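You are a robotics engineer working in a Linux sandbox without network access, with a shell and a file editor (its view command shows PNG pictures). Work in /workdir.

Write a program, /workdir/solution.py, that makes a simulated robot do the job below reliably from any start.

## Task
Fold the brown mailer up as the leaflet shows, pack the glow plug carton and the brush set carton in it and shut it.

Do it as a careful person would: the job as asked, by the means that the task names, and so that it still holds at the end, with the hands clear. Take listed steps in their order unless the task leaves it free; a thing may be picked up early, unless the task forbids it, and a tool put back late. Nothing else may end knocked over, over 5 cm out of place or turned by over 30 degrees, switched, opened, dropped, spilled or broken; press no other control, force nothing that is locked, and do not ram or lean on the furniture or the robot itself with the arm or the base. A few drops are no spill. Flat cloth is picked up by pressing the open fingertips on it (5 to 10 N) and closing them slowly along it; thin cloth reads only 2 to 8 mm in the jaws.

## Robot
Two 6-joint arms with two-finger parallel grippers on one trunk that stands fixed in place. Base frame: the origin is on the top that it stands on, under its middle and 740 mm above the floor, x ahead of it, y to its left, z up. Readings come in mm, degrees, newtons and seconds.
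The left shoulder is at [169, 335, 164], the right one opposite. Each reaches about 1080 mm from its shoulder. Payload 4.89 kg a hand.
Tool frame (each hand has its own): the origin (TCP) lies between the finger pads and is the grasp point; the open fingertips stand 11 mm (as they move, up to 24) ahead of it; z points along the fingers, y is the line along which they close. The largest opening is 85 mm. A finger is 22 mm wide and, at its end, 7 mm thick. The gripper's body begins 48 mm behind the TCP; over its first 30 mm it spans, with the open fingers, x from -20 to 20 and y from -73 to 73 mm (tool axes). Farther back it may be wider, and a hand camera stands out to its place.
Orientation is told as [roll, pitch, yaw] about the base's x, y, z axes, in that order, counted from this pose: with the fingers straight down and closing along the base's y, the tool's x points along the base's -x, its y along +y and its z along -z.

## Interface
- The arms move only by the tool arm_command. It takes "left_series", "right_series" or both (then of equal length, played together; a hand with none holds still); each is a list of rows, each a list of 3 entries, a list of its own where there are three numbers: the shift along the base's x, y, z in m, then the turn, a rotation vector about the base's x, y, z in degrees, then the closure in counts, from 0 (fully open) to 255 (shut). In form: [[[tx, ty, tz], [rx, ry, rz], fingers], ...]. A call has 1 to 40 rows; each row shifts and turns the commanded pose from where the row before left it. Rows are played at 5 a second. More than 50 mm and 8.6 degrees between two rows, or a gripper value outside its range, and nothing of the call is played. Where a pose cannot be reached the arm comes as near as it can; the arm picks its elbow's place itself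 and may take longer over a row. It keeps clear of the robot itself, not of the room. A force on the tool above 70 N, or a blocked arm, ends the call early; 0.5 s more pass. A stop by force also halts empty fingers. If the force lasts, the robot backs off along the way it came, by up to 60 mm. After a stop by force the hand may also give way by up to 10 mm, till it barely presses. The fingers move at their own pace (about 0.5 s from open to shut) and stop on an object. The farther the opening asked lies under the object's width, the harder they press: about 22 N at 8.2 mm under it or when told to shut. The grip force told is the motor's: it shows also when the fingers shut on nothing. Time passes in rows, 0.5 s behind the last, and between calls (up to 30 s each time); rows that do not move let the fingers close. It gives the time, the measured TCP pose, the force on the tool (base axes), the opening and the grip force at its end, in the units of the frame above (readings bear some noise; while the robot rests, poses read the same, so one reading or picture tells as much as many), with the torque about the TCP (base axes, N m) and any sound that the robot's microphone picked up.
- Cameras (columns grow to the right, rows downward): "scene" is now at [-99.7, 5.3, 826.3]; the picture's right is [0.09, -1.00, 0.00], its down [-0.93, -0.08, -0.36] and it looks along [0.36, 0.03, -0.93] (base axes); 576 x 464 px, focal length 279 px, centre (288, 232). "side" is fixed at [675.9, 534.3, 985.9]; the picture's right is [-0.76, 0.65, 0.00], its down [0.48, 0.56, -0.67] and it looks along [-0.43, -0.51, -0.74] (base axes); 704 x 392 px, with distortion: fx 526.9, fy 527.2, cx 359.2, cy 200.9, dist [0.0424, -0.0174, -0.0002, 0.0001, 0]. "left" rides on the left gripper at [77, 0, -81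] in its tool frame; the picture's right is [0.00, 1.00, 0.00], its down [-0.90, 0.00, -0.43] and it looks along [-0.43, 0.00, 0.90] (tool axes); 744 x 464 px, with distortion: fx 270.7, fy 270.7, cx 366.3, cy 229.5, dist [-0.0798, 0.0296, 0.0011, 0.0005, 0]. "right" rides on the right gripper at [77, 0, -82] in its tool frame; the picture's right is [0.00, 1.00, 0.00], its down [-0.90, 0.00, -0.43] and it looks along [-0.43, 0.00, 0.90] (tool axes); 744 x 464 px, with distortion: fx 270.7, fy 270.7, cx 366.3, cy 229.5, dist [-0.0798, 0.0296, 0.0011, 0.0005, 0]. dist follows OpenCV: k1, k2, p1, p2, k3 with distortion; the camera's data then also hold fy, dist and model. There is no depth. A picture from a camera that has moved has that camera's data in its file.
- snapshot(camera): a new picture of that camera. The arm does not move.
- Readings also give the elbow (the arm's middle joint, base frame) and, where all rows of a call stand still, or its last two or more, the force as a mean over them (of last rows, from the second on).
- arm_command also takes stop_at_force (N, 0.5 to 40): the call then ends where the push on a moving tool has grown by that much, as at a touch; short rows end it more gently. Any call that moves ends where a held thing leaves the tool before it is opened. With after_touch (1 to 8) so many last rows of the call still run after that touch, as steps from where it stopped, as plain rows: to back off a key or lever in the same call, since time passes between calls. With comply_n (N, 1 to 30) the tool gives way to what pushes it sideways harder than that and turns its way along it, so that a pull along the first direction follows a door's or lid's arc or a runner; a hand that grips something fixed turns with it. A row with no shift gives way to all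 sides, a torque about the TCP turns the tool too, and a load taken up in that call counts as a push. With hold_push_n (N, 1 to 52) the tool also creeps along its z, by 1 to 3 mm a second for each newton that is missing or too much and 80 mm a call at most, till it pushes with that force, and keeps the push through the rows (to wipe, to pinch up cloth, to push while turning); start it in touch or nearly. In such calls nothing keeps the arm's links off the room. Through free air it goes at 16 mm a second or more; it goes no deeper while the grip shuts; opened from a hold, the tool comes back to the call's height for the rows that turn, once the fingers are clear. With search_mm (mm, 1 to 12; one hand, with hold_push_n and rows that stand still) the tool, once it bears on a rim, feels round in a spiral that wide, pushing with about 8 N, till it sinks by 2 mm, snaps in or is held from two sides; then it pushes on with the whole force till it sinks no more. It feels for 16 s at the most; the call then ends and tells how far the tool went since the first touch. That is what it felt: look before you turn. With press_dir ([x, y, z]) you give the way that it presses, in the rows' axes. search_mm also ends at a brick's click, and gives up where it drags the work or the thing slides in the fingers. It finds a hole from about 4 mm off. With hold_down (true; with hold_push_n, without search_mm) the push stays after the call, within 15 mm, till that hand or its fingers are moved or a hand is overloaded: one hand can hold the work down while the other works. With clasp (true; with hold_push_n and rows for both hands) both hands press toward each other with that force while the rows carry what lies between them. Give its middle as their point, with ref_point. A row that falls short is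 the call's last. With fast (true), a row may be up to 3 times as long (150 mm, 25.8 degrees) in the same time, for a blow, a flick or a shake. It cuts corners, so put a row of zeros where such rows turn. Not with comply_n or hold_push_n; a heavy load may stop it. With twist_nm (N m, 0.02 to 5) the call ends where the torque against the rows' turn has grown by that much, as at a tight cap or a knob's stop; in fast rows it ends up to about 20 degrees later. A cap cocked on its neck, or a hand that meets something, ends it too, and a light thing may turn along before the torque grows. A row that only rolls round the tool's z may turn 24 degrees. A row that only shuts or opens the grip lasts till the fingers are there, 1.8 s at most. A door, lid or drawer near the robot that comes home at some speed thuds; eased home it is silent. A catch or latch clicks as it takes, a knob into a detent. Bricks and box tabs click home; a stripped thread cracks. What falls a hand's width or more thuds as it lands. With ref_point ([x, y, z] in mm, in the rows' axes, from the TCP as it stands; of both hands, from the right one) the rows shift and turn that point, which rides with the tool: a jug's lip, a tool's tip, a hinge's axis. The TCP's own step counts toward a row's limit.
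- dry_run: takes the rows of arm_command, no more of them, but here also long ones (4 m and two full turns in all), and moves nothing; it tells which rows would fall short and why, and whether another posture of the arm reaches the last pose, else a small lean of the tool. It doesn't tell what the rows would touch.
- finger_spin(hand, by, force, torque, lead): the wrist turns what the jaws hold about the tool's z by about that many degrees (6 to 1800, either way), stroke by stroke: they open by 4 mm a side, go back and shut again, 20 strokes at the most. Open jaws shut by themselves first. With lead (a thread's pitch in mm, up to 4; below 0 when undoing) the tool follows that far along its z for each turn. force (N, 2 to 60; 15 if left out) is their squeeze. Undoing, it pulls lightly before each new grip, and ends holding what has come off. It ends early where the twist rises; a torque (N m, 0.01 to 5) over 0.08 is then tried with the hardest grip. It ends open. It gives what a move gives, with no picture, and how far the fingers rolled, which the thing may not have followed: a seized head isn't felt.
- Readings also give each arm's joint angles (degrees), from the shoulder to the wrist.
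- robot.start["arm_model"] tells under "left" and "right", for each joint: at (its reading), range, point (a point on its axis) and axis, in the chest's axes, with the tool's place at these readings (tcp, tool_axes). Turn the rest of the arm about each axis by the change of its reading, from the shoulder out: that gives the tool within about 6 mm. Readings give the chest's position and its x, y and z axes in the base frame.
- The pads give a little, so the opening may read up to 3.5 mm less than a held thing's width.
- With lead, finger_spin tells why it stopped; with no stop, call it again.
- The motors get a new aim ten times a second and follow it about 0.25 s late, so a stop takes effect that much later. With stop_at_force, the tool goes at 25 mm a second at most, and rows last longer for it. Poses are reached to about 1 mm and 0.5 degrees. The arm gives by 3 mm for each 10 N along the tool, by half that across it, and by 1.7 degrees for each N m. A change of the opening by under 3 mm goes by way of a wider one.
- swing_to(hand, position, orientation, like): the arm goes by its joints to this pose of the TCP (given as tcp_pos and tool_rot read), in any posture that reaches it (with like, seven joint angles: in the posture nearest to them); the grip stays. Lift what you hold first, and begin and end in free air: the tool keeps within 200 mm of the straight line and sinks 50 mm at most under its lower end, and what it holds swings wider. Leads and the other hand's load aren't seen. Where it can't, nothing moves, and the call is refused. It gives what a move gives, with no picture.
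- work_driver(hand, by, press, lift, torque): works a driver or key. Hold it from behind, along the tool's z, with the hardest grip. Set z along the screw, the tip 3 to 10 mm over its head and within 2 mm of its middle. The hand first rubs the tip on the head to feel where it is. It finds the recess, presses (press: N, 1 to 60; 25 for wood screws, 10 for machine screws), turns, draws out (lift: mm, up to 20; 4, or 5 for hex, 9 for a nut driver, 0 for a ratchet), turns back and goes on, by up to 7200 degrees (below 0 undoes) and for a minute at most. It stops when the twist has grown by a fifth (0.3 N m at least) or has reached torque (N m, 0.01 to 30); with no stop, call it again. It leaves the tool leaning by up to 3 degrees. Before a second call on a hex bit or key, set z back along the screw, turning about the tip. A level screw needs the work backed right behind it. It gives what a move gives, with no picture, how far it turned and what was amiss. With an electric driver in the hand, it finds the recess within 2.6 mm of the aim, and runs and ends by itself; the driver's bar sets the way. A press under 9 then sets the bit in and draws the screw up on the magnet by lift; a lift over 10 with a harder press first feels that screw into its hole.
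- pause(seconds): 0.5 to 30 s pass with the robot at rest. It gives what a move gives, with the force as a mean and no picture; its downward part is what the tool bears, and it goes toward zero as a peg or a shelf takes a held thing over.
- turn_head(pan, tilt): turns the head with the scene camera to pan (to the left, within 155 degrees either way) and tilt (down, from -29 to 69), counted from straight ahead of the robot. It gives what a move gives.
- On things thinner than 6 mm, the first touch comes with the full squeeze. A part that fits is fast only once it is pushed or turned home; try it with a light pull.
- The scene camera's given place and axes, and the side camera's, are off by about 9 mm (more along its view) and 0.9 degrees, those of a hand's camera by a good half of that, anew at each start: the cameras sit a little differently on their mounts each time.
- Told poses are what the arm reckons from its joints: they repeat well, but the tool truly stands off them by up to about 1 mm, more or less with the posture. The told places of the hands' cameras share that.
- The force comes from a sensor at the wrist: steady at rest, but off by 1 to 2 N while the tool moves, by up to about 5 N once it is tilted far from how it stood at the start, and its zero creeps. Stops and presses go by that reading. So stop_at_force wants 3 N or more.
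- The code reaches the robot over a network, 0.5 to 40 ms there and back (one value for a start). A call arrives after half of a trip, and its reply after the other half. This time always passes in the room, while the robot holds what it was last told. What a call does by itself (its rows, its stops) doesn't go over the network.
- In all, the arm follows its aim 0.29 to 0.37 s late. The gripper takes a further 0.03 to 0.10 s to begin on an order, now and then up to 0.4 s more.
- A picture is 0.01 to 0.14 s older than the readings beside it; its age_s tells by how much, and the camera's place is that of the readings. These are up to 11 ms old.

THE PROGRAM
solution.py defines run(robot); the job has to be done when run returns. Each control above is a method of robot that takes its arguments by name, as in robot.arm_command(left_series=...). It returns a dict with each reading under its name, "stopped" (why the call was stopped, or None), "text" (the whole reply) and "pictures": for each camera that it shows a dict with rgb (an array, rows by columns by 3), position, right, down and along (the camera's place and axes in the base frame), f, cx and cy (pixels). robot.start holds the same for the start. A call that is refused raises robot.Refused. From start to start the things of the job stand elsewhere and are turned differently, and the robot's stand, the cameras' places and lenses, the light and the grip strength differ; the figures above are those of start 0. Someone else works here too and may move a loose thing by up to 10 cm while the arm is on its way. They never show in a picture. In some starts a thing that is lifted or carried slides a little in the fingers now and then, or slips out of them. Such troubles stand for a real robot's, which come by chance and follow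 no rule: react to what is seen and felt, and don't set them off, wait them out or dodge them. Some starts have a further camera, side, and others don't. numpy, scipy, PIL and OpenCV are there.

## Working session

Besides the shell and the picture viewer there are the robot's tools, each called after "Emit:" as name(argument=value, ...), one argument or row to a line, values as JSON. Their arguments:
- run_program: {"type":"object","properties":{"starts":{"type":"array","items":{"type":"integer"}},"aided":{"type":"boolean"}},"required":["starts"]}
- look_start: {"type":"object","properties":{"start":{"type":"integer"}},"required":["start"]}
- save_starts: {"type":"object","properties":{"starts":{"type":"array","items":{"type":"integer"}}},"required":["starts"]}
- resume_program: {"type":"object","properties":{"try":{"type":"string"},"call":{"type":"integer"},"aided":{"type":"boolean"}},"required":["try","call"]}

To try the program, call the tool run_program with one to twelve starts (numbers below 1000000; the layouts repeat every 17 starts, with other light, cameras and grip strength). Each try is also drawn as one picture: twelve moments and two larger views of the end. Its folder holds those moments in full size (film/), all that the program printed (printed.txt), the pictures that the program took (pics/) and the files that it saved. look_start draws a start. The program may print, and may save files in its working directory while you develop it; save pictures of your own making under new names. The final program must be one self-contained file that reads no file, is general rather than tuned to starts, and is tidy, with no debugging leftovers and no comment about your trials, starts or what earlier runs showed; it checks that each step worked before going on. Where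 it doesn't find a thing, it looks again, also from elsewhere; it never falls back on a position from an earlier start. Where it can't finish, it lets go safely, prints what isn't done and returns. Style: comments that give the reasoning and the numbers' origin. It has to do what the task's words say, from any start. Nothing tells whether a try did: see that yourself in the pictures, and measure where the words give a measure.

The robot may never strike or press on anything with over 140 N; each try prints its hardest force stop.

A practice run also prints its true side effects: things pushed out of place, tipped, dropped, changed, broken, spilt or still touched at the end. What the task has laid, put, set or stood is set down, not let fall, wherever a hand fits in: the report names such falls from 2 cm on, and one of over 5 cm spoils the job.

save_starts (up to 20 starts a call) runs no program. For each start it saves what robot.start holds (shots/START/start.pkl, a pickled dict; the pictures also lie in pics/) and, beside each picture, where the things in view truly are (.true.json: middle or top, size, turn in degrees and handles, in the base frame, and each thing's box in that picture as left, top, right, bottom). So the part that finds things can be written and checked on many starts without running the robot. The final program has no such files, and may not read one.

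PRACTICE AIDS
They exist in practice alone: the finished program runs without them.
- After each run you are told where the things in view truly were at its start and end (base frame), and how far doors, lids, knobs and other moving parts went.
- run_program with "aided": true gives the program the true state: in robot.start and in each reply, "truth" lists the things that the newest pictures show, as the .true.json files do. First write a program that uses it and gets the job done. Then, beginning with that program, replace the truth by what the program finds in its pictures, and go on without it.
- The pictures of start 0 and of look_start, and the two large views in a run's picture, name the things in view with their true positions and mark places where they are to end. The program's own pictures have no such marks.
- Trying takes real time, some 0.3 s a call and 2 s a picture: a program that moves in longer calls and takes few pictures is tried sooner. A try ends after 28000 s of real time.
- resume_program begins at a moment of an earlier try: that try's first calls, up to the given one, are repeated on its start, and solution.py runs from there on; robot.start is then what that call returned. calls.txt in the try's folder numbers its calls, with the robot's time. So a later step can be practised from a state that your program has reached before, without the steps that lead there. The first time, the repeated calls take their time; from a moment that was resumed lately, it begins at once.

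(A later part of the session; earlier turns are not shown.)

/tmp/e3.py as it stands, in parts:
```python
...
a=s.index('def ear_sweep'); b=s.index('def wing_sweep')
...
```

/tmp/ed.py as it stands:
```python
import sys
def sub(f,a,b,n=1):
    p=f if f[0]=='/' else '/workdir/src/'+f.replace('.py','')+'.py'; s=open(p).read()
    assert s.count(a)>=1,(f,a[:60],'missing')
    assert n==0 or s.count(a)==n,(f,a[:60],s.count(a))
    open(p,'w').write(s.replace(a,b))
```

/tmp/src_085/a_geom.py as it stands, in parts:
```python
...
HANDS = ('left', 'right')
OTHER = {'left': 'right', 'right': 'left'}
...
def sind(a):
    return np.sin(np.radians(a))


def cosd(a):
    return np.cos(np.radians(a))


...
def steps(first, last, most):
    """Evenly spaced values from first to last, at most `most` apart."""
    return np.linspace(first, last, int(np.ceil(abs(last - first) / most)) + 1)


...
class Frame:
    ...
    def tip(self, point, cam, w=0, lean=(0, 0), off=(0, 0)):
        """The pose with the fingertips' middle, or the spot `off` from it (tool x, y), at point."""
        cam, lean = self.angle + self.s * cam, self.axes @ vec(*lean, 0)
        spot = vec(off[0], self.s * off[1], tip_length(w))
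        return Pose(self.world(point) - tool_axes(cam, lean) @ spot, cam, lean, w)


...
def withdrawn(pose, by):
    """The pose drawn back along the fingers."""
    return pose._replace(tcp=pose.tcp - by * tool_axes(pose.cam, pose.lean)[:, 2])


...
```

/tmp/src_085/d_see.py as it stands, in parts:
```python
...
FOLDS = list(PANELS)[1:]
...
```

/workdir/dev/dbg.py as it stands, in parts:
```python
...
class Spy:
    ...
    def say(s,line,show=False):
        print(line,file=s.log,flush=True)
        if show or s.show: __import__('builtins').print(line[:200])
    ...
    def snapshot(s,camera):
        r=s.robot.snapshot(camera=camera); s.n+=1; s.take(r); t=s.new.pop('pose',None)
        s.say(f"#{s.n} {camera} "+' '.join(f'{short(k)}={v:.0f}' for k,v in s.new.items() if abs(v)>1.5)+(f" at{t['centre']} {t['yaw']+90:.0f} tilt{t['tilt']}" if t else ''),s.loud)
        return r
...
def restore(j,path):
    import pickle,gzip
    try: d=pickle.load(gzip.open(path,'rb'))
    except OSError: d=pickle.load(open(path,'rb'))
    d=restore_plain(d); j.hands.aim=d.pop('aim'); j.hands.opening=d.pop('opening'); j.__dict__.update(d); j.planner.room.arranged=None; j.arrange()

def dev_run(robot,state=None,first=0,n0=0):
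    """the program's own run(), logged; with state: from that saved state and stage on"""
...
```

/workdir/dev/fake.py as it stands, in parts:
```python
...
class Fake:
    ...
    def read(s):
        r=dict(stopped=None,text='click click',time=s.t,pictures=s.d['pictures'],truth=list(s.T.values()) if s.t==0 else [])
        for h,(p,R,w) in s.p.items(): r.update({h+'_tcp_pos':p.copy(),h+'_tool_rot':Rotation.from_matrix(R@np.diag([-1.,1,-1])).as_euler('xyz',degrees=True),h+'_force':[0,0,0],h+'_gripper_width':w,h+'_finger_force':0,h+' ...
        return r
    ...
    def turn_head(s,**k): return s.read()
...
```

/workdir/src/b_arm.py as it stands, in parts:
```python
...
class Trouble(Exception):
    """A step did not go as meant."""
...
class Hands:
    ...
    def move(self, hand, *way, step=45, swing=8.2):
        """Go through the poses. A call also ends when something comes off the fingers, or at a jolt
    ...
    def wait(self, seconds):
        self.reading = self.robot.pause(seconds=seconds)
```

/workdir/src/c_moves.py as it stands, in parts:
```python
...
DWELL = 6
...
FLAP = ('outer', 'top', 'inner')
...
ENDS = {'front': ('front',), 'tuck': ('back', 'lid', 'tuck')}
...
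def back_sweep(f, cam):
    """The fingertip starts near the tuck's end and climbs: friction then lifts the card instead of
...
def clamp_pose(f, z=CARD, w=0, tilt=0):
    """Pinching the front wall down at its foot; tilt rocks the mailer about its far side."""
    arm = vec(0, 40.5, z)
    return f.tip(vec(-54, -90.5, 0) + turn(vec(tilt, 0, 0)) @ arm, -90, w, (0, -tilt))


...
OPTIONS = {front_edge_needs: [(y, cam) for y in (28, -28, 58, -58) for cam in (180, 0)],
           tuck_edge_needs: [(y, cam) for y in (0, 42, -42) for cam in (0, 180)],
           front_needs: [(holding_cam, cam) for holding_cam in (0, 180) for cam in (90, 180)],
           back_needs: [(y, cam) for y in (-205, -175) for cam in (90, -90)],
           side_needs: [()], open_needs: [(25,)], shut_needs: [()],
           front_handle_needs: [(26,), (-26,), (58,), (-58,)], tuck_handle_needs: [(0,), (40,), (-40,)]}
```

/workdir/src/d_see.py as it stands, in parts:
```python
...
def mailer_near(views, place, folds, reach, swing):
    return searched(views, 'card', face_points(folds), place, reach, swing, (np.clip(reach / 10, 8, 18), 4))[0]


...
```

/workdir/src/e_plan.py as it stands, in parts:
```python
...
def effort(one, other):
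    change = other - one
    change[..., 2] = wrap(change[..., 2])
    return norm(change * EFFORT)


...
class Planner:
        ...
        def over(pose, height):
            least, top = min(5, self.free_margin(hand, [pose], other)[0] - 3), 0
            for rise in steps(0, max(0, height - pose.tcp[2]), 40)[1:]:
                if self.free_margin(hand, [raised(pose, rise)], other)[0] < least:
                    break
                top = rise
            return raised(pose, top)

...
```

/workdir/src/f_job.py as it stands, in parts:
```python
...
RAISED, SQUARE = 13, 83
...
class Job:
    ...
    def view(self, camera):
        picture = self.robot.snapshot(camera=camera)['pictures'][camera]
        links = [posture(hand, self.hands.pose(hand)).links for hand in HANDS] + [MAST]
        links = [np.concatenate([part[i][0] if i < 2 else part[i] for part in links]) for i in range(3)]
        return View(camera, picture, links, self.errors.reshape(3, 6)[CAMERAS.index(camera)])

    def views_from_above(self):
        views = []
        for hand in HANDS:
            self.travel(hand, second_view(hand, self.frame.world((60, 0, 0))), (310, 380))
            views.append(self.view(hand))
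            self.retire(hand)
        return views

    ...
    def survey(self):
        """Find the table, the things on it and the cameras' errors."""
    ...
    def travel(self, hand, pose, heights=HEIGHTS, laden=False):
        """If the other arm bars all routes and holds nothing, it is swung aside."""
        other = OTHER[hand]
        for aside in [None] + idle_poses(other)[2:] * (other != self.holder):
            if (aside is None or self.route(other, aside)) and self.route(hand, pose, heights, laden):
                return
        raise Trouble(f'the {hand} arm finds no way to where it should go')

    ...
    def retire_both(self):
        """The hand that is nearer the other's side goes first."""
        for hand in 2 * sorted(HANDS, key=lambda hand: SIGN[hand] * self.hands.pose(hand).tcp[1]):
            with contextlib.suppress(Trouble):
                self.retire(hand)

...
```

```bash
cd /workdir; cat dev/build_log.py | head -70; sed -n 120,200p dev/dbg.py; grep -v "^\s*$" runs/086_start114/printed.txt | tail -30 | cut -c1-220
```

```text
"""src/*.py plus the logging harness -> one self-contained solution.py"""
import glob
src='\n\n'.join(open(f).read() for f in sorted(glob.glob('/workdir/src/*.py'))).replace('def run(robot):','def run0(robot):')
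h=open('/workdir/dev/dbg.py').read(); h=h[h.index('np.set_printoptions'):].replace('    run(robot)\n','    run0(robot)\n')
h=h.replace("    import gzip\n    pickle.dump(d,gzip.open(f'state_{name}.pkl','wb',1))","    import gzip\n    pickle.dump(plain(d),gzip.open(f'state_{name}.pkl','wb',1))")
h=h[:h.index('def restore')]+h[h.index('def dev_run'):]
h+='''
def plain(x):
    if isinstance(x,dict): return {plain(k):plain(v) for k,v in x.items()}
    if isinstance(x,(Pose,Carton)): return ('@'+type(x).__name__,*x)
    if isinstance(x,(Frame,Planner,Room)): return {'@':type(x).__name__,**plain(x.__dict__)}
    if isinstance(x,(list,tuple)): return type(x)(plain(v) for v in x)
    if callable(x): return ('@f',x.__name__)
    return x
def run(robot): dev_run(robot)
'''
open('/workdir/solution.py','w').write(src+'\nimport time\n'+h)
#200 400s l34 tip[17.3  8.4 35.4] F[ 1.4 -1.5  0.8] w0.0 oF[-1.3  1.   7.1] el134 j7 8 stopped in row 34 (right hand): the force on the tool passed its limit at 70 N (the readings are from after the s
#213 next_wall done 716s
Trying again: the side wall did not click home
Trying again: the side wall did not click home
#358 746s r3 tip[19.7 90.4 39.2] F[ 0.5  5.  15.7] w75.6 oF[ 1.6 -0.1 -0.6] el124 j7 169 stopped in row 3 (right hand): the force on the tool passed its limit at 73 N (the readings are from after the 
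Trying again: the right arm was stopped: stopped in row 3 (right hand): the force on the tool passed its limit at 73 N (the readings are from after the stop); the commanded pose is now the measured on
#398 839s l8 tip[-18.5 -76.3  67.6] F[-0.5  1.8 10.1] w35.3 oF[-0.  -1.  -0.6] el133 j7 161 stopped in row 5 (left hand): the force on the tool passed its limit at 74 N (the readings are from after th
Trying again: the left arm was stopped: stopped in row 5 (left hand): the force on the tool passed its limit at 74 N (the readings are from after the stop); the commanded pose is now the measured one
Trying again: the side wall did not click home
Trying again: the side wall did not click home
Trying again: the side wall did not click home
Trying again: the side wall did not click home
Trying again: the side wall did not click home
Trying again: the side wall did not click home
Stopped because too many attempts failed. Not done: folding the sides, opening the lid, packing the cartons, shutting the lid.
```

```bash
cd /workdir; cat > solution.py <<'E'
import sys; sys.path.insert(0,'/workdir/dev')
import dbg
from dbg import *
def run(robot):
    play=Hands.play
    def play2(h,hand,path,**o):
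        r=play(h,hand,path,**o)
        if on[0]: h.robot.snapshot(camera='scene'); h.robot.snapshot(camera=OTHER[hand])
        return r
    on=[False]
    roll=Job.roll
    def roll2(j,hand,f):
        j.robot.loud=j.robot.show=True; j.robot.snapshot(camera='scene')
        Hands.play=play2; on[0]=True
        try: roll(j,hand,f)
        except Trouble as t: j.robot.say(str(t),True)
        raise KeyboardInterrupt
    Job.roll=roll2
    try: dbg.dev_run(robot,'/workdir/runs/086_start114/state_226.pkl',2,226)
    except KeyboardInterrupt: pass
E
```

```text
(no output)
```

Emit:
resume_program(
  try="086_start114",
  call=226,
  aided=true,
)

```text
start 114: the program ran to its end; ended at 522 s after 57 calls; force stops 1, the hardest at 70 N; side effects: post box is still touched; post box front is still touched; picture: runs/087_start114/film.png
truly, at the start (base frame, mm): brown mailer middle [168.0, 50.0, 2.0], turned -101.0 degrees; glow plug carton middle [295.0, 311.0, 9.0], turned -126.0 degrees; brown mailer inside top [172.0, 50.0, 3.0], turned -101.0 degrees; brush set carton middle [22.0, -226.0, 10.0], turned -38.0 degrees; pen pot middle [710.0, 500.0, 49.0], turned -90.0 degrees; leaflet middle [571.0, 148.0, 133.0], turned -87.0 degrees; brown mailer tuck flap middle [416.0, 2.0, 2.0], turned to -0.0 degrees (shut 90.0, open 0.0); brown mailer right lid wing middle [317.0, -84.0, 2.0], turned to 0.0 degrees (shut 90.0, open 0.0); brown mailer lid middle [337.0, 18.0, 2.0], turned to -0.0 degrees (shut 90.0, open 0.0); notebook middle [660.0, -320.0, 7.0], turned -102.0 degrees; brown mailer left lid wing middle [356.0, 119.0, 2.0], turned to 0.0 degrees (shut 90.0, open 0.0)
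truly, at the end (base frame, mm): brown mailer middle [235.0, 106.0, 2.0], turned -60.0 degrees; glow plug carton middle [360.0, -509.0, 9.0], turned 140.0 degrees; brown mailer inside top [239.0, 108.0, 3.0], turned -60.0 degrees; brush set carton middle [360.0, 511.0, 10.0], turned -140.0 degrees; brown mailer front wall middle [188.0, 80.0, 34.0], turned to 90.1 degrees (shut 90.0, open 0.0); brown mailer right inner wall middle [286.0, 16.0, 73.0], turned to 68.1 degrees (shut 90.0, open 0.0); brown mailer left front ear middle [124.0, 167.0, 33.0], turned to -31.1 degrees (shut 90.0, open 0.0); brown mailer right wall top middle [300.0, -8.0, 56.0], turned to 34.4 degrees (shut 90.0, open 0.0); brown mailer right lid wing middle [349.0, 52.0, 118.0], turned to 0.2 degrees (shut 90.0, open 0.0); brown mailer right front ear middle [252.0, 16.0, 33.0], turned to 90.6 degrees (shut 90.0, open 0.0); brown mailer left outer wall middle [174.0, 214.0, 2.0], turned to 0.8 degrees (shut 90.0, open 0.0); brown mailer right outer wall middle [290.0, 9.0, 27.0], turned to 51.3 degrees (shut 90.0, open 0.0); brown mailer right back ear middle [310.0, 46.0, 36.0], turned to 86.1 degrees (shut 90.0, open 0.0); brown mailer lid middle [298.0, 142.0, 118.0], turned to 0.4 degrees (shut 90.0, open 0.0); brown mailer left wall top middle [156.0, 245.0, 3.0], turned to 1.2 degrees (shut 90.0, open 0.0); brown mailer back wall middle [287.0, 136.0, 34.0], turned to 80.7 degrees (shut 90.0, open 0.0)
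truly, parts that move: brown mailer tuck flap turns from 90 (shut) to 0 (open) degrees: -0 at the start, -13.2 to 75.1 on the way, 7.1 at the end; brown mailer right lid wing turns from 90 (shut) to 0 (open) degrees: 0 at the start, 0 to 0.2 on the way, 0.2 at the end; brown mailer lid turns from 90 (shut) to 0 (open) degrees: -0 at the start, -2.2 to 6 on the way, 0.4 at the end; brown mailer left lid wing turns from 90 (shut) to 0 (open) degrees: 0 at the start, 0 to 0.2 on the way, 0.2 at the end; brown mailer left inner wall turns from 90 (shut) to 0 (open) degrees: 0 at the start, 0 to 1 on the way, 1 at the end; brown mailer left back ear turns from 90 (shut) to 0 (open) degrees: 0 at the start, -36.4 to 0.4 on the way, -13.7 at the end; brown mailer left wall top turns from 90 (shut) to 0 (open) degrees: 0 at the start, 0 to 1.4 on the way, 1.2 at the end; brown mailer left outer wall turns from 90 (shut) to 0 (open) degrees: -0 at the start, -0 to 6.1 on the way, 0.8 at the end
t0
#259 right i-=6 front=90 fe+=-31 t-=6 o-=10 back=78 be+=-14 fe-=91 be-=86 at[234.0, 107.0, 2.0] 29 tilt0
#260 507s r11 tip[ -18.5 -117.2   93.8] F[-0.4 -1.4  0.8] w29.9 oF[-1.5  5.6 27.2] el134 j7 6 
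#261 scene i-=8 front=90 t-=11 fe+=-31 o-=83 fe-=91 be-=88 back=78 be+=-14 at[234.0, 106.0, 2.0] 29 tilt0
#262 left i-=8 front=90 t-=11 fe+=-31 o-=83 fe-=91 be-=88 back=78 be+=-14 at[234.0, 106.0, 2.0] 29 tilt0
#263 510s r10 tip[-18.5 -84.2  51.6] F[-0.4  1.8  3.9] w30.2 oF[-1.1  5.3 27. ] el129 j7 18 
#264 scene t-=67 i-=69 fe-=91 o-=88 front=90 fe+=-31 be-=89 back=79 be+=-14 at[235.0, 106.0, 2.0] 29 tilt0
#265 left t-=67 i-=69 fe-=91 o-=88 front=90 fe+=-31 be-=89 back=79 be+=-14 at[235.0, 106.0, 2.0] 29 tilt0
#266 512s r8 tip[ 30.7 -78.6  26.8] F[-1.1  1.3  1. ] w34.6 oF[-1.1  4.3 27.1] el136 j7 22 
#267 scene i-=92 be-=89 o-=89 t-=64 fe-=91 front=90 fe+=-31 back=79 at[235.0, 106.0, 2.0] 29 tilt0
#268 left i-=92 be-=89 o-=89 t-=64 fe-=91 front=90 fe+=-31 back=79 at[235.0, 106.0, 2.0] 29 tilt0
#269 514s r9 tip[ 32.3 -86.4  29.3] F[ 1.  -1.8 -7.4] w9.4 oF[-2.8  4.7 26.5] el137 j7 21 
#270 scene be-=90 i-=119 o-=90 t-=61 fe-=90 front=91 fe+=-31 back=80 at[235.0, 107.0, 4.0] 30 tilt2
#271 left be-=90 i-=119 o-=90 t-=61 fe-=90 front=91 fe+=-31 back=80 at[235.0, 107.0, 4.0] 30 tilt2
#272 516s r5 tip[ 31.2 -87.9  25. ] F[-1.  -5.5 28.8] w9.4 oF[ 0.5  4.1 25.1] el137 j7 21 
#273 scene i-=119 be-=90 o-=90 t-=60 fe-=90 front=91 fe+=-31 back=80 at[235.0, 107.0, 2.0] 30 tilt0
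#274 left i-=119 be-=90 o-=90 t-=60 fe-=90 front=91 fe+=-31 back=80 at[235.0, 107.0, 2.0] 30 tilt0
#275 517s r3 tip[ 31.7 -87.8  21. ] F[-0.6 -6.  31.8] w9.4 oF[ 0.1  4.7 28.4] el138 j7 21 
#276 scene i-=118 be-=90 o-=90 t-=61 fe-=90 front=91 fe+=-31 back=80 at[235.0, 107.0, 2.0] 30 tilt0
#277 left i-=118 be-=90 o-=90 t-=61 fe-=90 front=91 fe+=-31 back=80 at[235.0, 107.0, 2.0] 30 tilt0
#278 518s r3 tip[ 31.8 -87.8  19.1] F[-2.2 -6.8 43.4] w9.4 oF[-0.1  4.9 26.6] el137 j7 21 
#279 scene i-=118 be-=90 o-=90 t-=62 fe-=90 front=91 fe+=-31 back=81 at[235.0, 107.0, 2.0] 30 tilt0
#280 left i-=118 be-=90 o-=90 t-=62 fe-=90 front=91 fe+=-31 back=81 at[235.0, 107.0, 2.0] 30 tilt0
clicks 0
#281 522s r7 tip[-14.  -85.7  98.9] F[-0.7  0.  -0.1] w30.2 oF[-0.6  1.7 22.5] el122 j7 20 
#282 scene front=90 i-=68 fe+=-31 t-=34 fe-=91 o-=51 be-=86 back=81 at[235.0, 106.0, 2.0] 30 tilt0
#283 left front=90 i-=68 fe+=-31 t-=34 fe-=91 o-=51 be-=86 back=81 at[235.0, 106.0, 2.0] 30 tilt0
the side wall did not click home
```

```bash
cd /workdir; cat > /tmp/e.py <<'E'
import sys; sys.path.insert(0,'/tmp')
from ed import sub
sub('c_moves',"""x, lean = (80, (np.interp(a, (-30, 30), (0, -18)), np.interp(a, (-20, 45), (55, 42)))) if""","""x, lean = (np.interp(a, (60, 110), (80, 67)), (np.interp(a, (-30, 30), (0, -18)), np.interp(a, (-20, 45), (55, 42)))) if""")
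E
cp -r src /tmp/src_087; python3 /tmp/e.py; cat > solution.py <<'E'
import sys; sys.path.insert(0,'/workdir/dev')
import dbg
from dbg import *
def run(robot):
    sweep=Job.sweep
    def sweep2(j,hand,there,back):
        j.robot.loud=j.robot.show=True; j.robot.snapshot(camera='scene')
        j.travel(hand, there[0]); j.hands.move(hand, there[1])
        j.hands.move(hand, *there[2:-6], step=25); j.robot.snapshot(camera='scene')
        j.hands.move(hand, *there[-6:-3], step=25); j.robot.snapshot(camera='scene')
        j.hands.move(hand, *there[-3:], step=25); j.robot.snapshot(camera='scene')
        j.hands.wait(DWELL); j.robot.snapshot(camera='scene')
        j.hands.move(hand, *back, step=30); j.robot.snapshot(camera='scene')
    Job.sweep=sweep2
    roll=Job.roll
    def roll2(j,hand,f):
        try: roll(j,hand,f)
        except Trouble as t: j.robot.say(str(t),True)
        j.robot.snapshot(camera='scene')
        raise KeyboardInterrupt
    Job.roll=roll2
    try: dbg.dev_run(robot,'/workdir/runs/086_start114/state_226.pkl',2,226)
    except KeyboardInterrupt: pass
E
```

```text
(no output)
```

Emit:
resume_program(
  try="086_start114",
  call=226,
  aided=true,
)

```text
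start 114: the program ran to its end; ended at 523 s after 49 calls; force stops 0; side effects: post box is still touched; post box front is still touched; picture: runs/088_start114/film.png
truly, at the start (base frame, mm): brown mailer middle [168.0, 50.0, 2.0], turned -101.0 degrees; glow plug carton middle [295.0, 311.0, 9.0], turned -126.0 degrees; brown mailer inside top [172.0, 50.0, 3.0], turned -101.0 degrees; brush set carton middle [22.0, -226.0, 10.0], turned -38.0 degrees; pen pot middle [710.0, 500.0, 49.0], turned -90.0 degrees; leaflet middle [571.0, 148.0, 133.0], turned -87.0 degrees; brown mailer tuck flap middle [416.0, 2.0, 2.0], turned to -0.0 degrees (shut 90.0, open 0.0); brown mailer right lid wing middle [317.0, -84.0, 2.0], turned to 0.0 degrees (shut 90.0, open 0.0); brown mailer lid middle [337.0, 18.0, 2.0], turned to -0.0 degrees (shut 90.0, open 0.0); notebook middle [660.0, -320.0, 7.0], turned -102.0 degrees; brown mailer left lid wing middle [356.0, 119.0, 2.0], turned to 0.0 degrees (shut 90.0, open 0.0)
truly, at the end (base frame, mm): brown mailer middle [235.0, 106.0, 2.0], turned -60.0 degrees; glow plug carton middle [360.0, -509.0, 9.0], turned 140.0 degrees; brown mailer inside top [238.0, 108.0, 3.0], turned -60.0 degrees; brush set carton middle [360.0, 511.0, 10.0], turned -140.0 degrees; brown mailer front wall middle [188.0, 80.0, 34.0], turned to 90.0 degrees (shut 90.0, open 0.0); brown mailer right wall top middle [278.0, 30.0, 67.0], turned to 84.2 degrees (shut 90.0, open 0.0); brown mailer left front ear middle [124.0, 167.0, 33.0], turned to -31.1 degrees (shut 90.0, open 0.0); brown mailer right lid wing middle [343.0, 49.0, 119.0], turned to 0.2 degrees (shut 90.0, open 0.0); brown mailer right inner wall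 middle [276.0, 34.0, 35.0], turned to 95.1 degrees (shut 90.0, open 0.0); brown mailer right outer wall middle [280.0, 27.0, 34.0], turned to 89.6 degrees (shut 90.0, open 0.0); brown mailer right front ear middle [252.0, 15.0, 33.0], turned to 89.5 degrees (shut 90.0, open 0.0); brown mailer left outer wall middle [173.0, 214.0, 2.0], turned to 0.7 degrees (shut 90.0, open 0.0); brown mailer right back ear middle [308.0, 47.0, 35.0], turned to 89.4 degrees (shut 90.0, open 0.0); brown mailer lid middle [292.0, 139.0, 119.0], turned to 1.0 degrees (shut 90.0, open 0.0); brown mailer back wall middle [285.0, 135.0, 34.0], turned to 83.6 degrees (shut 90.0, open 0.0); brown mailer left wall top middle [156.0, 245.0, 3.0], turned to 1.1 degrees (shut 90.0, open 0.0)
truly, parts that move: brown mailer tuck flap turns from 90 (shut) to 0 (open) degrees: -0 at the start, -0 to 7.1 on the way, 7.1 at the end; brown mailer right lid wing turns from 90 (shut) to 0 (open) degrees: 0 at the start, 0 to 0.2 on the way, 0.2 at the end; brown mailer lid turns from 90 (shut) to 0 (open) degrees: -0 at the start, -0 to 1.3 on the way, 1 at the end; brown mailer left lid wing turns from 90 (shut) to 0 (open) degrees: 0 at the start, 0 to 0.2 on the way, 0.2 at the end; brown mailer left back ear turns from 90 (shut) to 0 (open) degrees: -14.2 at the start, -14.2 to -13.9 on the way, -13.9 at the end; brown mailer back wall turns from 90 (shut) to 0 (open) degrees: 85.5 at the start, 82.4 to 92.4 on the way, 83.6 at the end; brown mailer right back ear turns from 90 (shut) to 0 (open) degrees: -14.2 at the start, -14.2 to 148.9 on the way, 89.4 at the end; brown mailer left outer wall turns from 90 (shut) to 0 (open) degrees: 0.5 at the start, 0.3 to 6.1 on the way, 0.7 at the end
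5 24.6] el148 j7 -14 
#247 scene front=90 fe+=-31 fe-=-32 be-=87 back=83 be+=-14 at[235.0, 105.0, 2.0] 29 tilt0
#248 scene front=90 fe+=-31 fe-=-32 be-=87 back=83 be+=-14 at[235.0, 105.0, 2.0] 29 tilt0
#249 dry_run ok
#250 483s r12 tip[-109.9 -134.1   90. ] F[-0.6  0.3  0.6] w0.0 oF[-1.8  2.7 24.1] el149 j7 0 
#251 484s r2 tip[-100.2 -103.9   27. ] F[-0.4 -0.   0.9] w0.0 oF[-1.4  3.3 25. ] el151 j7 7 
#252 487s r11 tip[ -15.6 -100.    27.1] F[-0.8 -1.3  0.1] w0.0 oF[-1.4  2.7 24.4] el140 j7 7 
#253 scene fe-=84 front=90 fe+=-31 be-=87 back=83 be+=-14 at[235.0, 105.0, 2.0] 29 tilt0
#254 488s r3 tip[-12.9 -78.   27. ] F[-0.2 -1.6  0.3] w0.0 oF[-1.2  3.3 25.3] el138 j7 10 
#255 scene fe-=119 front=90 be-=87 fe+=-31 back=83 be+=-14 at[235.0, 105.0, 2.0] 29 tilt0
#256 489s r3 tip[-23.3 -56.3  27.7] F[ 0.7 -0.8  0.4] w0.0 oF[-0.9  2.9 23.8] el138 j7 14 
#257 scene fe-=154 front=90 fe+=-31 be-=87 back=83 be+=-14 at[235.0, 105.0, 2.0] 29 tilt0
#258 pause {'seconds': 6}
#259 scene fe-=154 front=90 fe+=-31 be-=87 back=83 be+=-14 at[235.0, 105.0, 2.0] 29 tilt0
#260 498s r7 tip[ -29.4 -137.9   90.2] F[-0.3  0.1 -0.2] w0.0 oF[-0.8  1.9 23.4] el140 j7 -0 
#261 scene front=90 fe+=-31 fe-=91 be-=87 back=83 be+=-14 at[235.0, 105.0, 2.0] 29 tilt0
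#262 500s l7 tip[-54.4  53.4  12.6] F[-0.  -0.1  0.3] w2.9 oF[-0.5  0.3  0. ] el156 j7 -17 
#263 dry_run ok
#264 503s r11 tip[ -17.7 -249.7  108.1] F[-0.5  0.2  0.9] w0.0 oF[-0.1 -0.4  0.2] el136 j7 -17 
#265 505s r7 tip[ -18.1 -224.3   10.4] F[-0.2 -2.9  0.4] w0.0 oF[-0.2  1.9  0.1] el143 j7 -12 
#266 507s l7 tip[-54.4  52.    4. ] F[-1.3  6.3 28.8] w2.9 oF[-0.8 -1.3  0.1] el150 j7 -15 
#267 509s r11 tip[ -18.9 -114.    94. ] F[-0.6 -1.   0.5] w29.5 oF[-1.4  5.6 27.5] el134 j7 6 
#268 512s r10 tip[-19.3 -83.1  51.6] F[1.6 1.8 3.9] w30.2 oF[-1.3  4.3 25.7] el129 j7 18 
#269 514s r8 tip[ 30.3 -78.   25.6] F[-1.1  1.6  0.9] w34.9 oF[-1.1  4.  25.9] el136 j7 22 
#270 517s r9 tip[ 32.1 -85.7  29.4] F[ 0.5 -2.2 -4.2] w9.4 oF[-0.8  3.7 24.9] el137 j7 21 
#271 519s r5 tip[ 33.1 -85.4  25. ] F[-1.8 -3.4 29.8] w9.7 oF[-0.6  3.3 26.2] el138 j7 21 heard: click, click
#272 520s r3 tip[ 33.6 -85.3  19.4] F[-1.6 -4.4 30.4] w9.7 oF[-0.4  3.1 25.2] el138 j7 21 
#273 521s r3 tip[ 33.6 -85.4  17. ] F[-0.2 -5.9 39.2] w9.7 oF[-0.2  3.  24.9] el137 j7 21 
clicks 2
#274 524s r7 tip[-12.5 -85.4 100.1] F[-0.4  0.5 -1.1] w30.2 oF[-0.3  4.  26.9] el122 j7 21 
#275 scene front=90 t-=84 fe+=-31 i-=95 o-=90 fe-=90 be-=89 back=84 at[235.0, 106.0, 2.0] 30 tilt0
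```

```bash
cd /workdir; cut -c1-150 runs/088_start114/log.txt | grep -v dry_run
```

```text
side_needs Way(margin=np.float64(23.699616060609827), hand='right', s=-1, option=()) [233.5 106.4  29.5]
#228 455s l20 tip[-89.5  51.4 129.6] F[0. 0. 0.] w32.0 oF[-1.  -0.6  0.8] el137 j7 -8 
#229 scene front=83 fe+=-31 tuck=7 back=86 fe-=-32 be+=-14 at[234.0, 106.0, 2.0] 30 tilt0
#230 right front=83 fe+=-31 tuck=7 back=86 fe-=-32 be+=-14 at[234.0, 106.0, 2.0] 30 tilt0
#231 459s l7 tip[-52.9  51.6   6.7] F[ 0.5 -0.2  0. ] w32.0 oF[-0.9 -0.3  1. ] el150 j7 -15 
#232 460s l1 tip[-53.1  51.7   6.4] F[-0.2  0.3  3.1] w2.9 oF[-0.5 -0.4  0.8] el150 j7 -15 
#233 461s l4 tip[-53.1  51.7   6.2] F[-1.3  7.5 28.2] w2.9 oF[-0.6 -0.3  0.9] el150 j7 -15 
#234 scene front=90 fe+=-31 back=84 be+=-14 fe-=-32 be-=-14 at[234.0, 107.0, 2.0] 30 tilt0
#236 466s r18 tip[  91.3 -176.6   69.4] F[-0.4 -0.5  1.2] w0.0 oF[-1.4  6.4 27.5] el120 j7 -30 
#237 467s r2 tip[  91.4 -119.    29.4] F[-0.2 -1.1  1.6] w0.0 oF[-1.7  5.9 27.5] el122 j7 -19 
#238 469s r10 tip[  13.3 -102.1   21.4] F[-0.3 -1.5  0.6] w0.0 oF[-2.2  5.6 26.6] el146 j7 0 
#239 scene be-=82 front=90 fe+=-31 fe-=-32 back=92 be+=-14 at[234.0, 106.0, 2.0] 29 tilt0
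#240 470s r3 tip[ 14.4 -76.7  14.3] F[-0.7 -1.3  1.1] w0.0 oF[-2.3  5.1 26. ] el144 j7 5 
#241 scene be-=117 front=90 fe+=-31 fe-=-32 back=92 be+=-14 at[234.0, 106.0, 2.0] 29 tilt0
#242 472s r3 tip[ 24.6 -57.   14.5] F[-1.6 -1.1  1.2] w0.0 oF[-1.9  3.4 22.6] el142 j7 9 
#243 scene be-=149 front=90 fe+=-31 back=85 fe-=-32 at[234.0, 106.0, 2.0] 29 tilt0
#244 pause {'seconds': 6}
#245 scene be-=149 front=90 fe+=-31 back=84 fe-=-32 at[235.0, 105.0, 2.0] 29 tilt0
#246 480s r7 tip[   1.4 -156.8   73.9] F[-0.3  0.4  0.5] w0.0 oF[-0.8  3.5 24.6] el148 j7 -14 
#247 scene front=90 fe+=-31 fe-=-32 be-=87 back=83 be+=-14 at[235.0, 105.0, 2.0] 29 tilt0
#248 scene front=90 fe+=-31 fe-=-32 be-=87 back=83 be+=-14 at[235.0, 105.0, 2.0] 29 tilt0
#250 483s r12 tip[-109.9 -134.1   90. ] F[-0.6  0.3  0.6] w0.0 oF[-1.8  2.7 24.1] el149 j7 0 
#251 484s r2 tip[-100.2 -103.9   27. ] F[-0.4 -0.   0.9] w0.0 oF[-1.4  3.3 25. ] el151 j7 7 
#252 487s r11 tip[ -15.6 -100.    27.1] F[-0.8 -1.3  0.1] w0.0 oF[-1.4  2.7 24.4] el140 j7 7 
#253 scene fe-=84 front=90 fe+=-31 be-=87 back=83 be+=-14 at[235.0, 105.0, 2.0] 29 tilt0
#254 488s r3 tip[-12.9 -78.   27. ] F[-0.2 -1.6  0.3] w0.0 oF[-1.2  3.3 25.3] el138 j7 10 
#255 scene fe-=119 front=90 be-=87 fe+=-31 back=83 be+=-14 at[235.0, 105.0, 2.0] 29 tilt0
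#256 489s r3 tip[-23.3 -56.3  27.7] F[ 0.7 -0.8  0.4] w0.0 oF[-0.9  2.9 23.8] el138 j7 14 
#257 scene fe-=154 front=90 fe+=-31 be-=87 back=83 be+=-14 at[235.0, 105.0, 2.0] 29 tilt0
#258 pause {'seconds': 6}
#259 scene fe-=154 front=90 fe+=-31 be-=87 back=83 be+=-14 at[235.0, 105.0, 2.0] 29 tilt0
#260 498s r7 tip[ -29.4 -137.9   90.2] F[-0.3  0.1 -0.2] w0.0 oF[-0.8  1.9 23.4] el140 j7 -0 
#261 scene front=90 fe+=-31 fe-=91 be-=87 back=83 be+=-14 at[235.0, 105.0, 2.0] 29 tilt0
#262 500s l7 tip[-54.4  53.4  12.6] F[-0.  -0.1  0.3] w2.9 oF[-0.5  0.3  0. ] el156 j7 -17 
#264 503s r11 tip[ -17.7 -249.7  108.1] F[-0.5  0.2  0.9] w0.0 oF[-0.1 -0.4  0.2] el136 j7 -17 
#265 505s r7 tip[ -18.1 -224.3   10.4] F[-0.2 -2.9  0.4] w0.0 oF[-0.2  1.9  0.1] el143 j7 -12 
#266 507s l7 tip[-54.4  52.    4. ] F[-1.3  6.3 28.8] w2.9 oF[-0.8 -1.3  0.1] el150 j7 -15 
#267 509s r11 tip[ -18.9 -114.    94. ] F[-0.6 -1.   0.5] w29.5 oF[-1.4  5.6 27.5] el134 j7 6 
#268 512s r10 tip[-19.3 -83.1  51.6] F[1.6 1.8 3.9] w30.2 oF[-1.3  4.3 25.7] el129 j7 18 
#269 514s r8 tip[ 30.3 -78.   25.6] F[-1.1  1.6  0.9] w34.9 oF[-1.1  4.  25.9] el136 j7 22 
#270 517s r9 tip[ 32.1 -85.7  29.4] F[ 0.5 -2.2 -4.2] w9.4 oF[-0.8  3.7 24.9] el137 j7 21 
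#271 519s r5 tip[ 33.1 -85.4  25. ] F[-1.8 -3.4 29.8] w9.7 oF[-0.6  3.3 26.2] el138 j7 21 heard: click, click
#272 520s r3 tip[ 33.6 -85.3  19.4] F[-1.6 -4.4 30.4] w9.7 oF[-0.4  3.1 25.2] el138 j7 21 
#273 521s r3 tip[ 33.6 -85.4  17. ] F[-0.2 -5.9 39.2] w9.7 oF[-0.2  3.  24.9] el137 j7 21 
clicks 2
#274 524s r7 tip[-12.5 -85.4 100.1] F[-0.4  0.5 -1.1] w30.2 oF[-0.3  4.  26.9] el122 j7 21 
#275 scene front=90 t-=84 fe+=-31 i-=95 o-=90 fe-=90 be-=89 back=84 at[235.0, 106.0, 2.0] 30 tilt0
```

```bash
cd /workdir; cat > /tmp/e.py <<'E'
import sys; sys.path.insert(0,'/tmp')
from ed import sub
sub('c_moves','''    """Squaring the walls has bent the ears outwards, the back one to behind the wing, so for that one
    the hand lies low at first."""
    def at(a):
        x, lean = (np.interp(a, (60, 110), (80, 67)), (np.interp(a, (-30, 30), (0, -18)), np.interp(a, (-20, 45), (55, 42)))) if ear == 'back ear' else (-80, (-8, 25))
''','''    """Squaring the walls has bent the ears outwards, the back one to behind the wing, so for that one
    the hand lies low at first. It ends near the ear's foot, lest it push the back wall over."""
    def at(a):
        x, lean = -80, (-8, 25)
        if ear == 'back ear':
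            x, lean = np.interp(a, (60, 110), (80, 68.5)), (np.interp(a, (-30, 30), (0, -18)), np.interp(a, (-20, 45), (55, 42)))
''')
sub('c_moves','''def roll_way(f):
''','''def about(y, z, a, r):
    """The spot r from the hinge (y, z) on the outside of card that stands at angle a."""
    return y + r * cosd(a) + 1.5 * sind(a), z + r * sind(a) - 1.5 * cosd(a)


def roll_way(f):
''')
sub('c_moves','''
    def about(y, z, a, r):
        """The spot r from the hinge (y, z) on the outside of card that stands at angle a."""
        return y + r * cosd(a) + 1.5 * sind(a), z + r * sind(a) - 1.5 * cosd(a)
    enter''','''    enter''')
sub('c_moves','''def lock_pose(''','''def reroll_way(f, outer):
    """For a flap that has sprung back half rolled: the outer finger pushes the wall up again, which
    brings the flap's end under the other finger."""
    def at(a):
        w, lean = np.interp(a, (50, 90), (60, 44)), np.interp(a, (50, 90), (50, 28))
        return f.tip((-20, *about(90.5, 1.5, a, 50)), 180, w, (-6, lean), off=(0, w / 2))
    there = [at(a) for a in steps(np.clip(outer - 18, 30, 60), 90, 8)]
    return [withdrawn(there[0], 70), *there]


def lock_pose(''')
sub('f_job','''        hands.move(holder, clamp_pose(f, 8), clamp_pose(f, 8, 0, 8), step=4, swing=2)
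        self.travel(hand, enter[0])
        hands.move(hand, *enter[1:], step=20)
        hands.move(holder, clamp_pose(f, 8), clamp_pose(f, -4), step=4, swing=2)
        hands.move(hand, *rise, step=20)
        hands.move(hand, *tip, step=10)
        self.folds.update({(name, f.s): a for name, a in zip(FLAP, (80, 65, 40))})
''','''        if self.half_rolled(f.s):
            way = reroll_way(f, self.folds['outer', f.s])
            self.travel(hand, way[0])
            hands.move(hand, *way[1:], *tip[-2:], step=10)
        else:
            hands.move(holder, clamp_pose(f, 8), clamp_pose(f, 8, 0, 8), step=4, swing=2)
            self.travel(hand, enter[0])
            hands.move(hand, *enter[1:], step=20)
            hands.move(holder, clamp_pose(f, 8), clamp_pose(f, -4), step=4, swing=2)
            hands.move(hand, *rise, step=20)
            hands.move(hand, *tip, step=10)
        self.folds.update({(name, f.s): a for name, a in zip(FLAP, SPRUNG_BACK)})
''')
sub('f_job','''    def roll(self, hand, f):''','''    def half_rolled(self, s):
        return self.folds['outer', s] > 25 and self.folds['top', s] + self.folds['inner', s] > 45

    def roll(self, hand, f):''')
sub('f_job','''                if self.folds[ear, f.s] < SQUARE:
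''','''                if self.folds[ear, f.s] < SQUARE and not self.half_rolled(f.s):
''')
sub('c_moves','''OPEN = {''','''SPRUNG_BACK = (50, 35, 65)
OPEN = {''')
sub('f_job','''        self.unlifted, self.locked, self.wing_folds = set(ENDS), set(), {1: 0, -1: 0}''','''        self.unlifted, self.locked, self.sweeps = set(ENDS), set(), dict.fromkeys(FOLDS, 0)''')
sub('f_job','''        sides = tuple(s for s, count in self.wing_folds.items() if count < 3 and self.folds['wing', s] < (SQUARE, SQUARE, 75)[count])
''','''        sides = tuple(s for s in (1, -1) if s not in self.locked
                      or self.folds['wing', s] < (SQUARE, SQUARE, 75, -np.inf)[self.sweeps['wing', s]])
''')
sub('f_job',"self.wing_folds[f.s] += 1","self.sweeps['wing', f.s] += 1")
sub('f_job','''            self.sweep(hand, *back_sweep(f, cam))
''','''            self.sweep(hand, *back_sweep(f, cam))
            self.sweeps['back'] += 1
''')
sub('f_job','''        if self.folds['back'] >= SQUARE:
            return False
''','''        # The back wall yields a little when its ears are folded, and at 80 degrees they stand too high for
        # the side walls to close over them. So it should be fully square; after several sweeps less will do.
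        if self.folds['back'] >= max(SQUARE, 93 - 3 * self.sweeps['back']):
            return False
''')
sub('f_job','''    def survey(self):
        """Find the table, the things on it and the cameras' errors."""
        hands = self.hands
        self.robot.turn_head(pan=0, tilt=69)
''','''    def survey(self):
        """If the work cannot be made out, look again with the head turned a little."""
        for pan in (0, 12, -12):
            self.robot.turn_head(pan=pan, tilt=69)
            try:
                return self.measure()
            except Trouble as trouble:
                print('Looking again:', trouble)
        raise Trouble('the mailer and the cartons could not all be found')

    def measure(self):
        """Find the table, the things on it and the cameras' errors."""
        hands, self.cartons = self.hands, {}
''')
sub('f_job','''        views += self.views_from_above()
        place, self.errors''','''        views += self.views_from_above()
        before, after = (mailer_near([view], self.frame.place, {}, 48, 8) for view in (views[1], self.view('scene')))
        if effort(before, after) > 9:
            raise Trouble('the mailer was moved between the pictures')
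        place, self.errors''')
sub('f_job','''                    hands.move(hand, pose, out, step=20)
        self.retire_both()''','''                    hands.move(hand, pose, out, step=20)
        if self.planner:
            self.retire_both()''')
E
python3 /tmp/e.py; python3 - <<'E'
import re
p='/workdir/dev/dbg.py'; s=open(p).read()
s=s.replace("j.__dict__.update(d); j.planner","j.__dict__.update(d); j.sweeps.update({('wing',s):n for s,n in d.get('wing_folds',{}).items()}); j.planner")
open(p,'w').write(s)
E
cat > solution.py <<'E'
import sys; sys.path.insert(0,'/workdir/dev')
import dbg
from dbg import *
def run(robot):
    move=Hands.move; st={'n':0}
    def move2(h,hand,*way,**o):
        if st['n']==1 and o.get('step') in (4,2) and len(way)==1: return
        move(h,hand,*way,**o)
        if st['n']==2 and st.get('on'): h.robot.snapshot(camera='scene')
    Hands.move=move2
    roll=Job.roll
    def roll2(j,hand,f):
        st['n']+=1; st['on']=True
        roll(j,hand,f)
        j.robot.snapshot(camera='scene')
        raise KeyboardInterrupt
    Job.roll=roll2
    Planner.choices=lambda s,step:[(hand, s_, option) for option in OPTIONS[step.needs] for s_ in step.sides for hand in HANDS]
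    try: dbg.dev_run(robot,'/workdir/runs/086_start114/state_226.pkl',2,226)
    except KeyboardInterrupt: pass
E
```

```text
(no output)
```

Emit:
resume_program(
  try="086_start114",
  call=226,
  aided=true,
)

```text
start 114: the program ran to its end; ended at 565 s after 67 calls; force stops 0; side effects: post box front is still touched; picture: runs/089_start114/film.png
truly, at the start (base frame, mm): brown mailer middle [168.0, 50.0, 2.0], turned -101.0 degrees; glow plug carton middle [295.0, 311.0, 9.0], turned -126.0 degrees; brown mailer inside top [172.0, 50.0, 3.0], turned -101.0 degrees; brush set carton middle [22.0, -226.0, 10.0], turned -38.0 degrees; pen pot middle [710.0, 500.0, 49.0], turned -90.0 degrees; leaflet middle [571.0, 148.0, 133.0], turned -87.0 degrees; brown mailer tuck flap middle [416.0, 2.0, 2.0], turned to -0.0 degrees (shut 90.0, open 0.0); brown mailer right lid wing middle [317.0, -84.0, 2.0], turned to 0.0 degrees (shut 90.0, open 0.0); brown mailer lid middle [337.0, 18.0, 2.0], turned to -0.0 degrees (shut 90.0, open 0.0); notebook middle [660.0, -320.0, 7.0], turned -102.0 degrees; brown mailer left lid wing middle [356.0, 119.0, 2.0], turned to 0.0 degrees (shut 90.0, open 0.0)
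truly, at the end (base frame, mm): brown mailer middle [237.0, 106.0, 2.0], turned -61.0 degrees; glow plug carton middle [360.0, -509.0, 9.0], turned 140.0 degrees; brown mailer inside top [241.0, 108.0, 3.0], turned -61.0 degrees; brush set carton middle [360.0, 511.0, 10.0], turned -140.0 degrees; brown mailer front wall middle [190.0, 79.0, 34.0], turned to 89.7 degrees (shut 90.0, open 0.0); brown mailer right wall top middle [280.0, 29.0, 67.0], turned to 80.5 degrees (shut 90.0, open 0.0); brown mailer left front ear middle [126.0, 167.0, 32.0], turned to -31.1 degrees (shut 90.0, open 0.0); brown mailer right lid wing middle [347.0, 49.0, 119.0], turned to 0.1 degrees (shut 90.0, open 0.0); brown mailer right inner wall middle [278.0, 33.0, 36.0], turned to 98.8 degrees (shut 90.0, open 0.0); brown mailer right outer wall middle [282.0, 26.0, 34.0], turned to 89.6 degrees (shut 90.0, open 0.0); brown mailer right front ear middle [254.0, 14.0, 33.0], turned to 89.5 degrees (shut 90.0, open 0.0); brown mailer left outer wall middle [176.0, 213.0, 2.0], turned to 0.8 degrees (shut 90.0, open 0.0); brown mailer right back ear middle [310.0, 46.0, 36.0], turned to 89.4 degrees (shut 90.0, open 0.0); brown mailer lid middle [296.0, 139.0, 118.0], turned to 0.1 degrees (shut 90.0, open 0.0); brown mailer back wall middle [288.0, 134.0, 34.0], turned to 83.0 degrees (shut 90.0, open 0.0); brown mailer left wall top middle [159.0, 245.0, 3.0], turned to 1.1 degrees (shut 90.0, open 0.0)
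truly, parts that move: brown mailer tuck flap turns from 90 (shut) to 0 (open) degrees: -0 at the start, -0 to 7.1 on the way, 7 at the end; brown mailer right lid wing turns from 90 (shut) to 0 (open) degrees: 0 at the start, 0 to 0.2 on the way, 0.1 at the end; brown mailer lid turns from 90 (shut) to 0 (open) degrees: -0 at the start, -0 to 1.3 on the way, 0.1 at the end; brown mailer left lid wing turns from 90 (shut) to 0 (open) degrees: 0 at the start, 0 to 0.2 on the way, 0.2 at the end; brown mailer left back ear turns from 90 (shut) to 0 (open) degrees: -14.2 at the start, -14.2 to -13.9 on the way, -13.9 at the end; brown mailer back wall turns from 90 (shut) to 0 (open) degrees: 85.5 at the start, 81.6 to 85.5 on the way, 83 at the end; brown mailer right back ear turns from 90 (shut) to 0 (open) degrees: -14.2 at the start, -14.2 to 150 on the way, 89.4 at the end; brown mailer left outer wall turns from 90 (shut) to 0 (open) degrees: 0.5 at the start, 0.4 to 5.7 on the way, 0.8 at the end
Trying again: the side wall did not click home
#287 561s r3 tip[ 32.7 -87.3  20.5] F[-0.2 -5.7 34.2] w9.7 oF[ 1.5  4.9 26.1] el138 j7 21 heard: click, click
```

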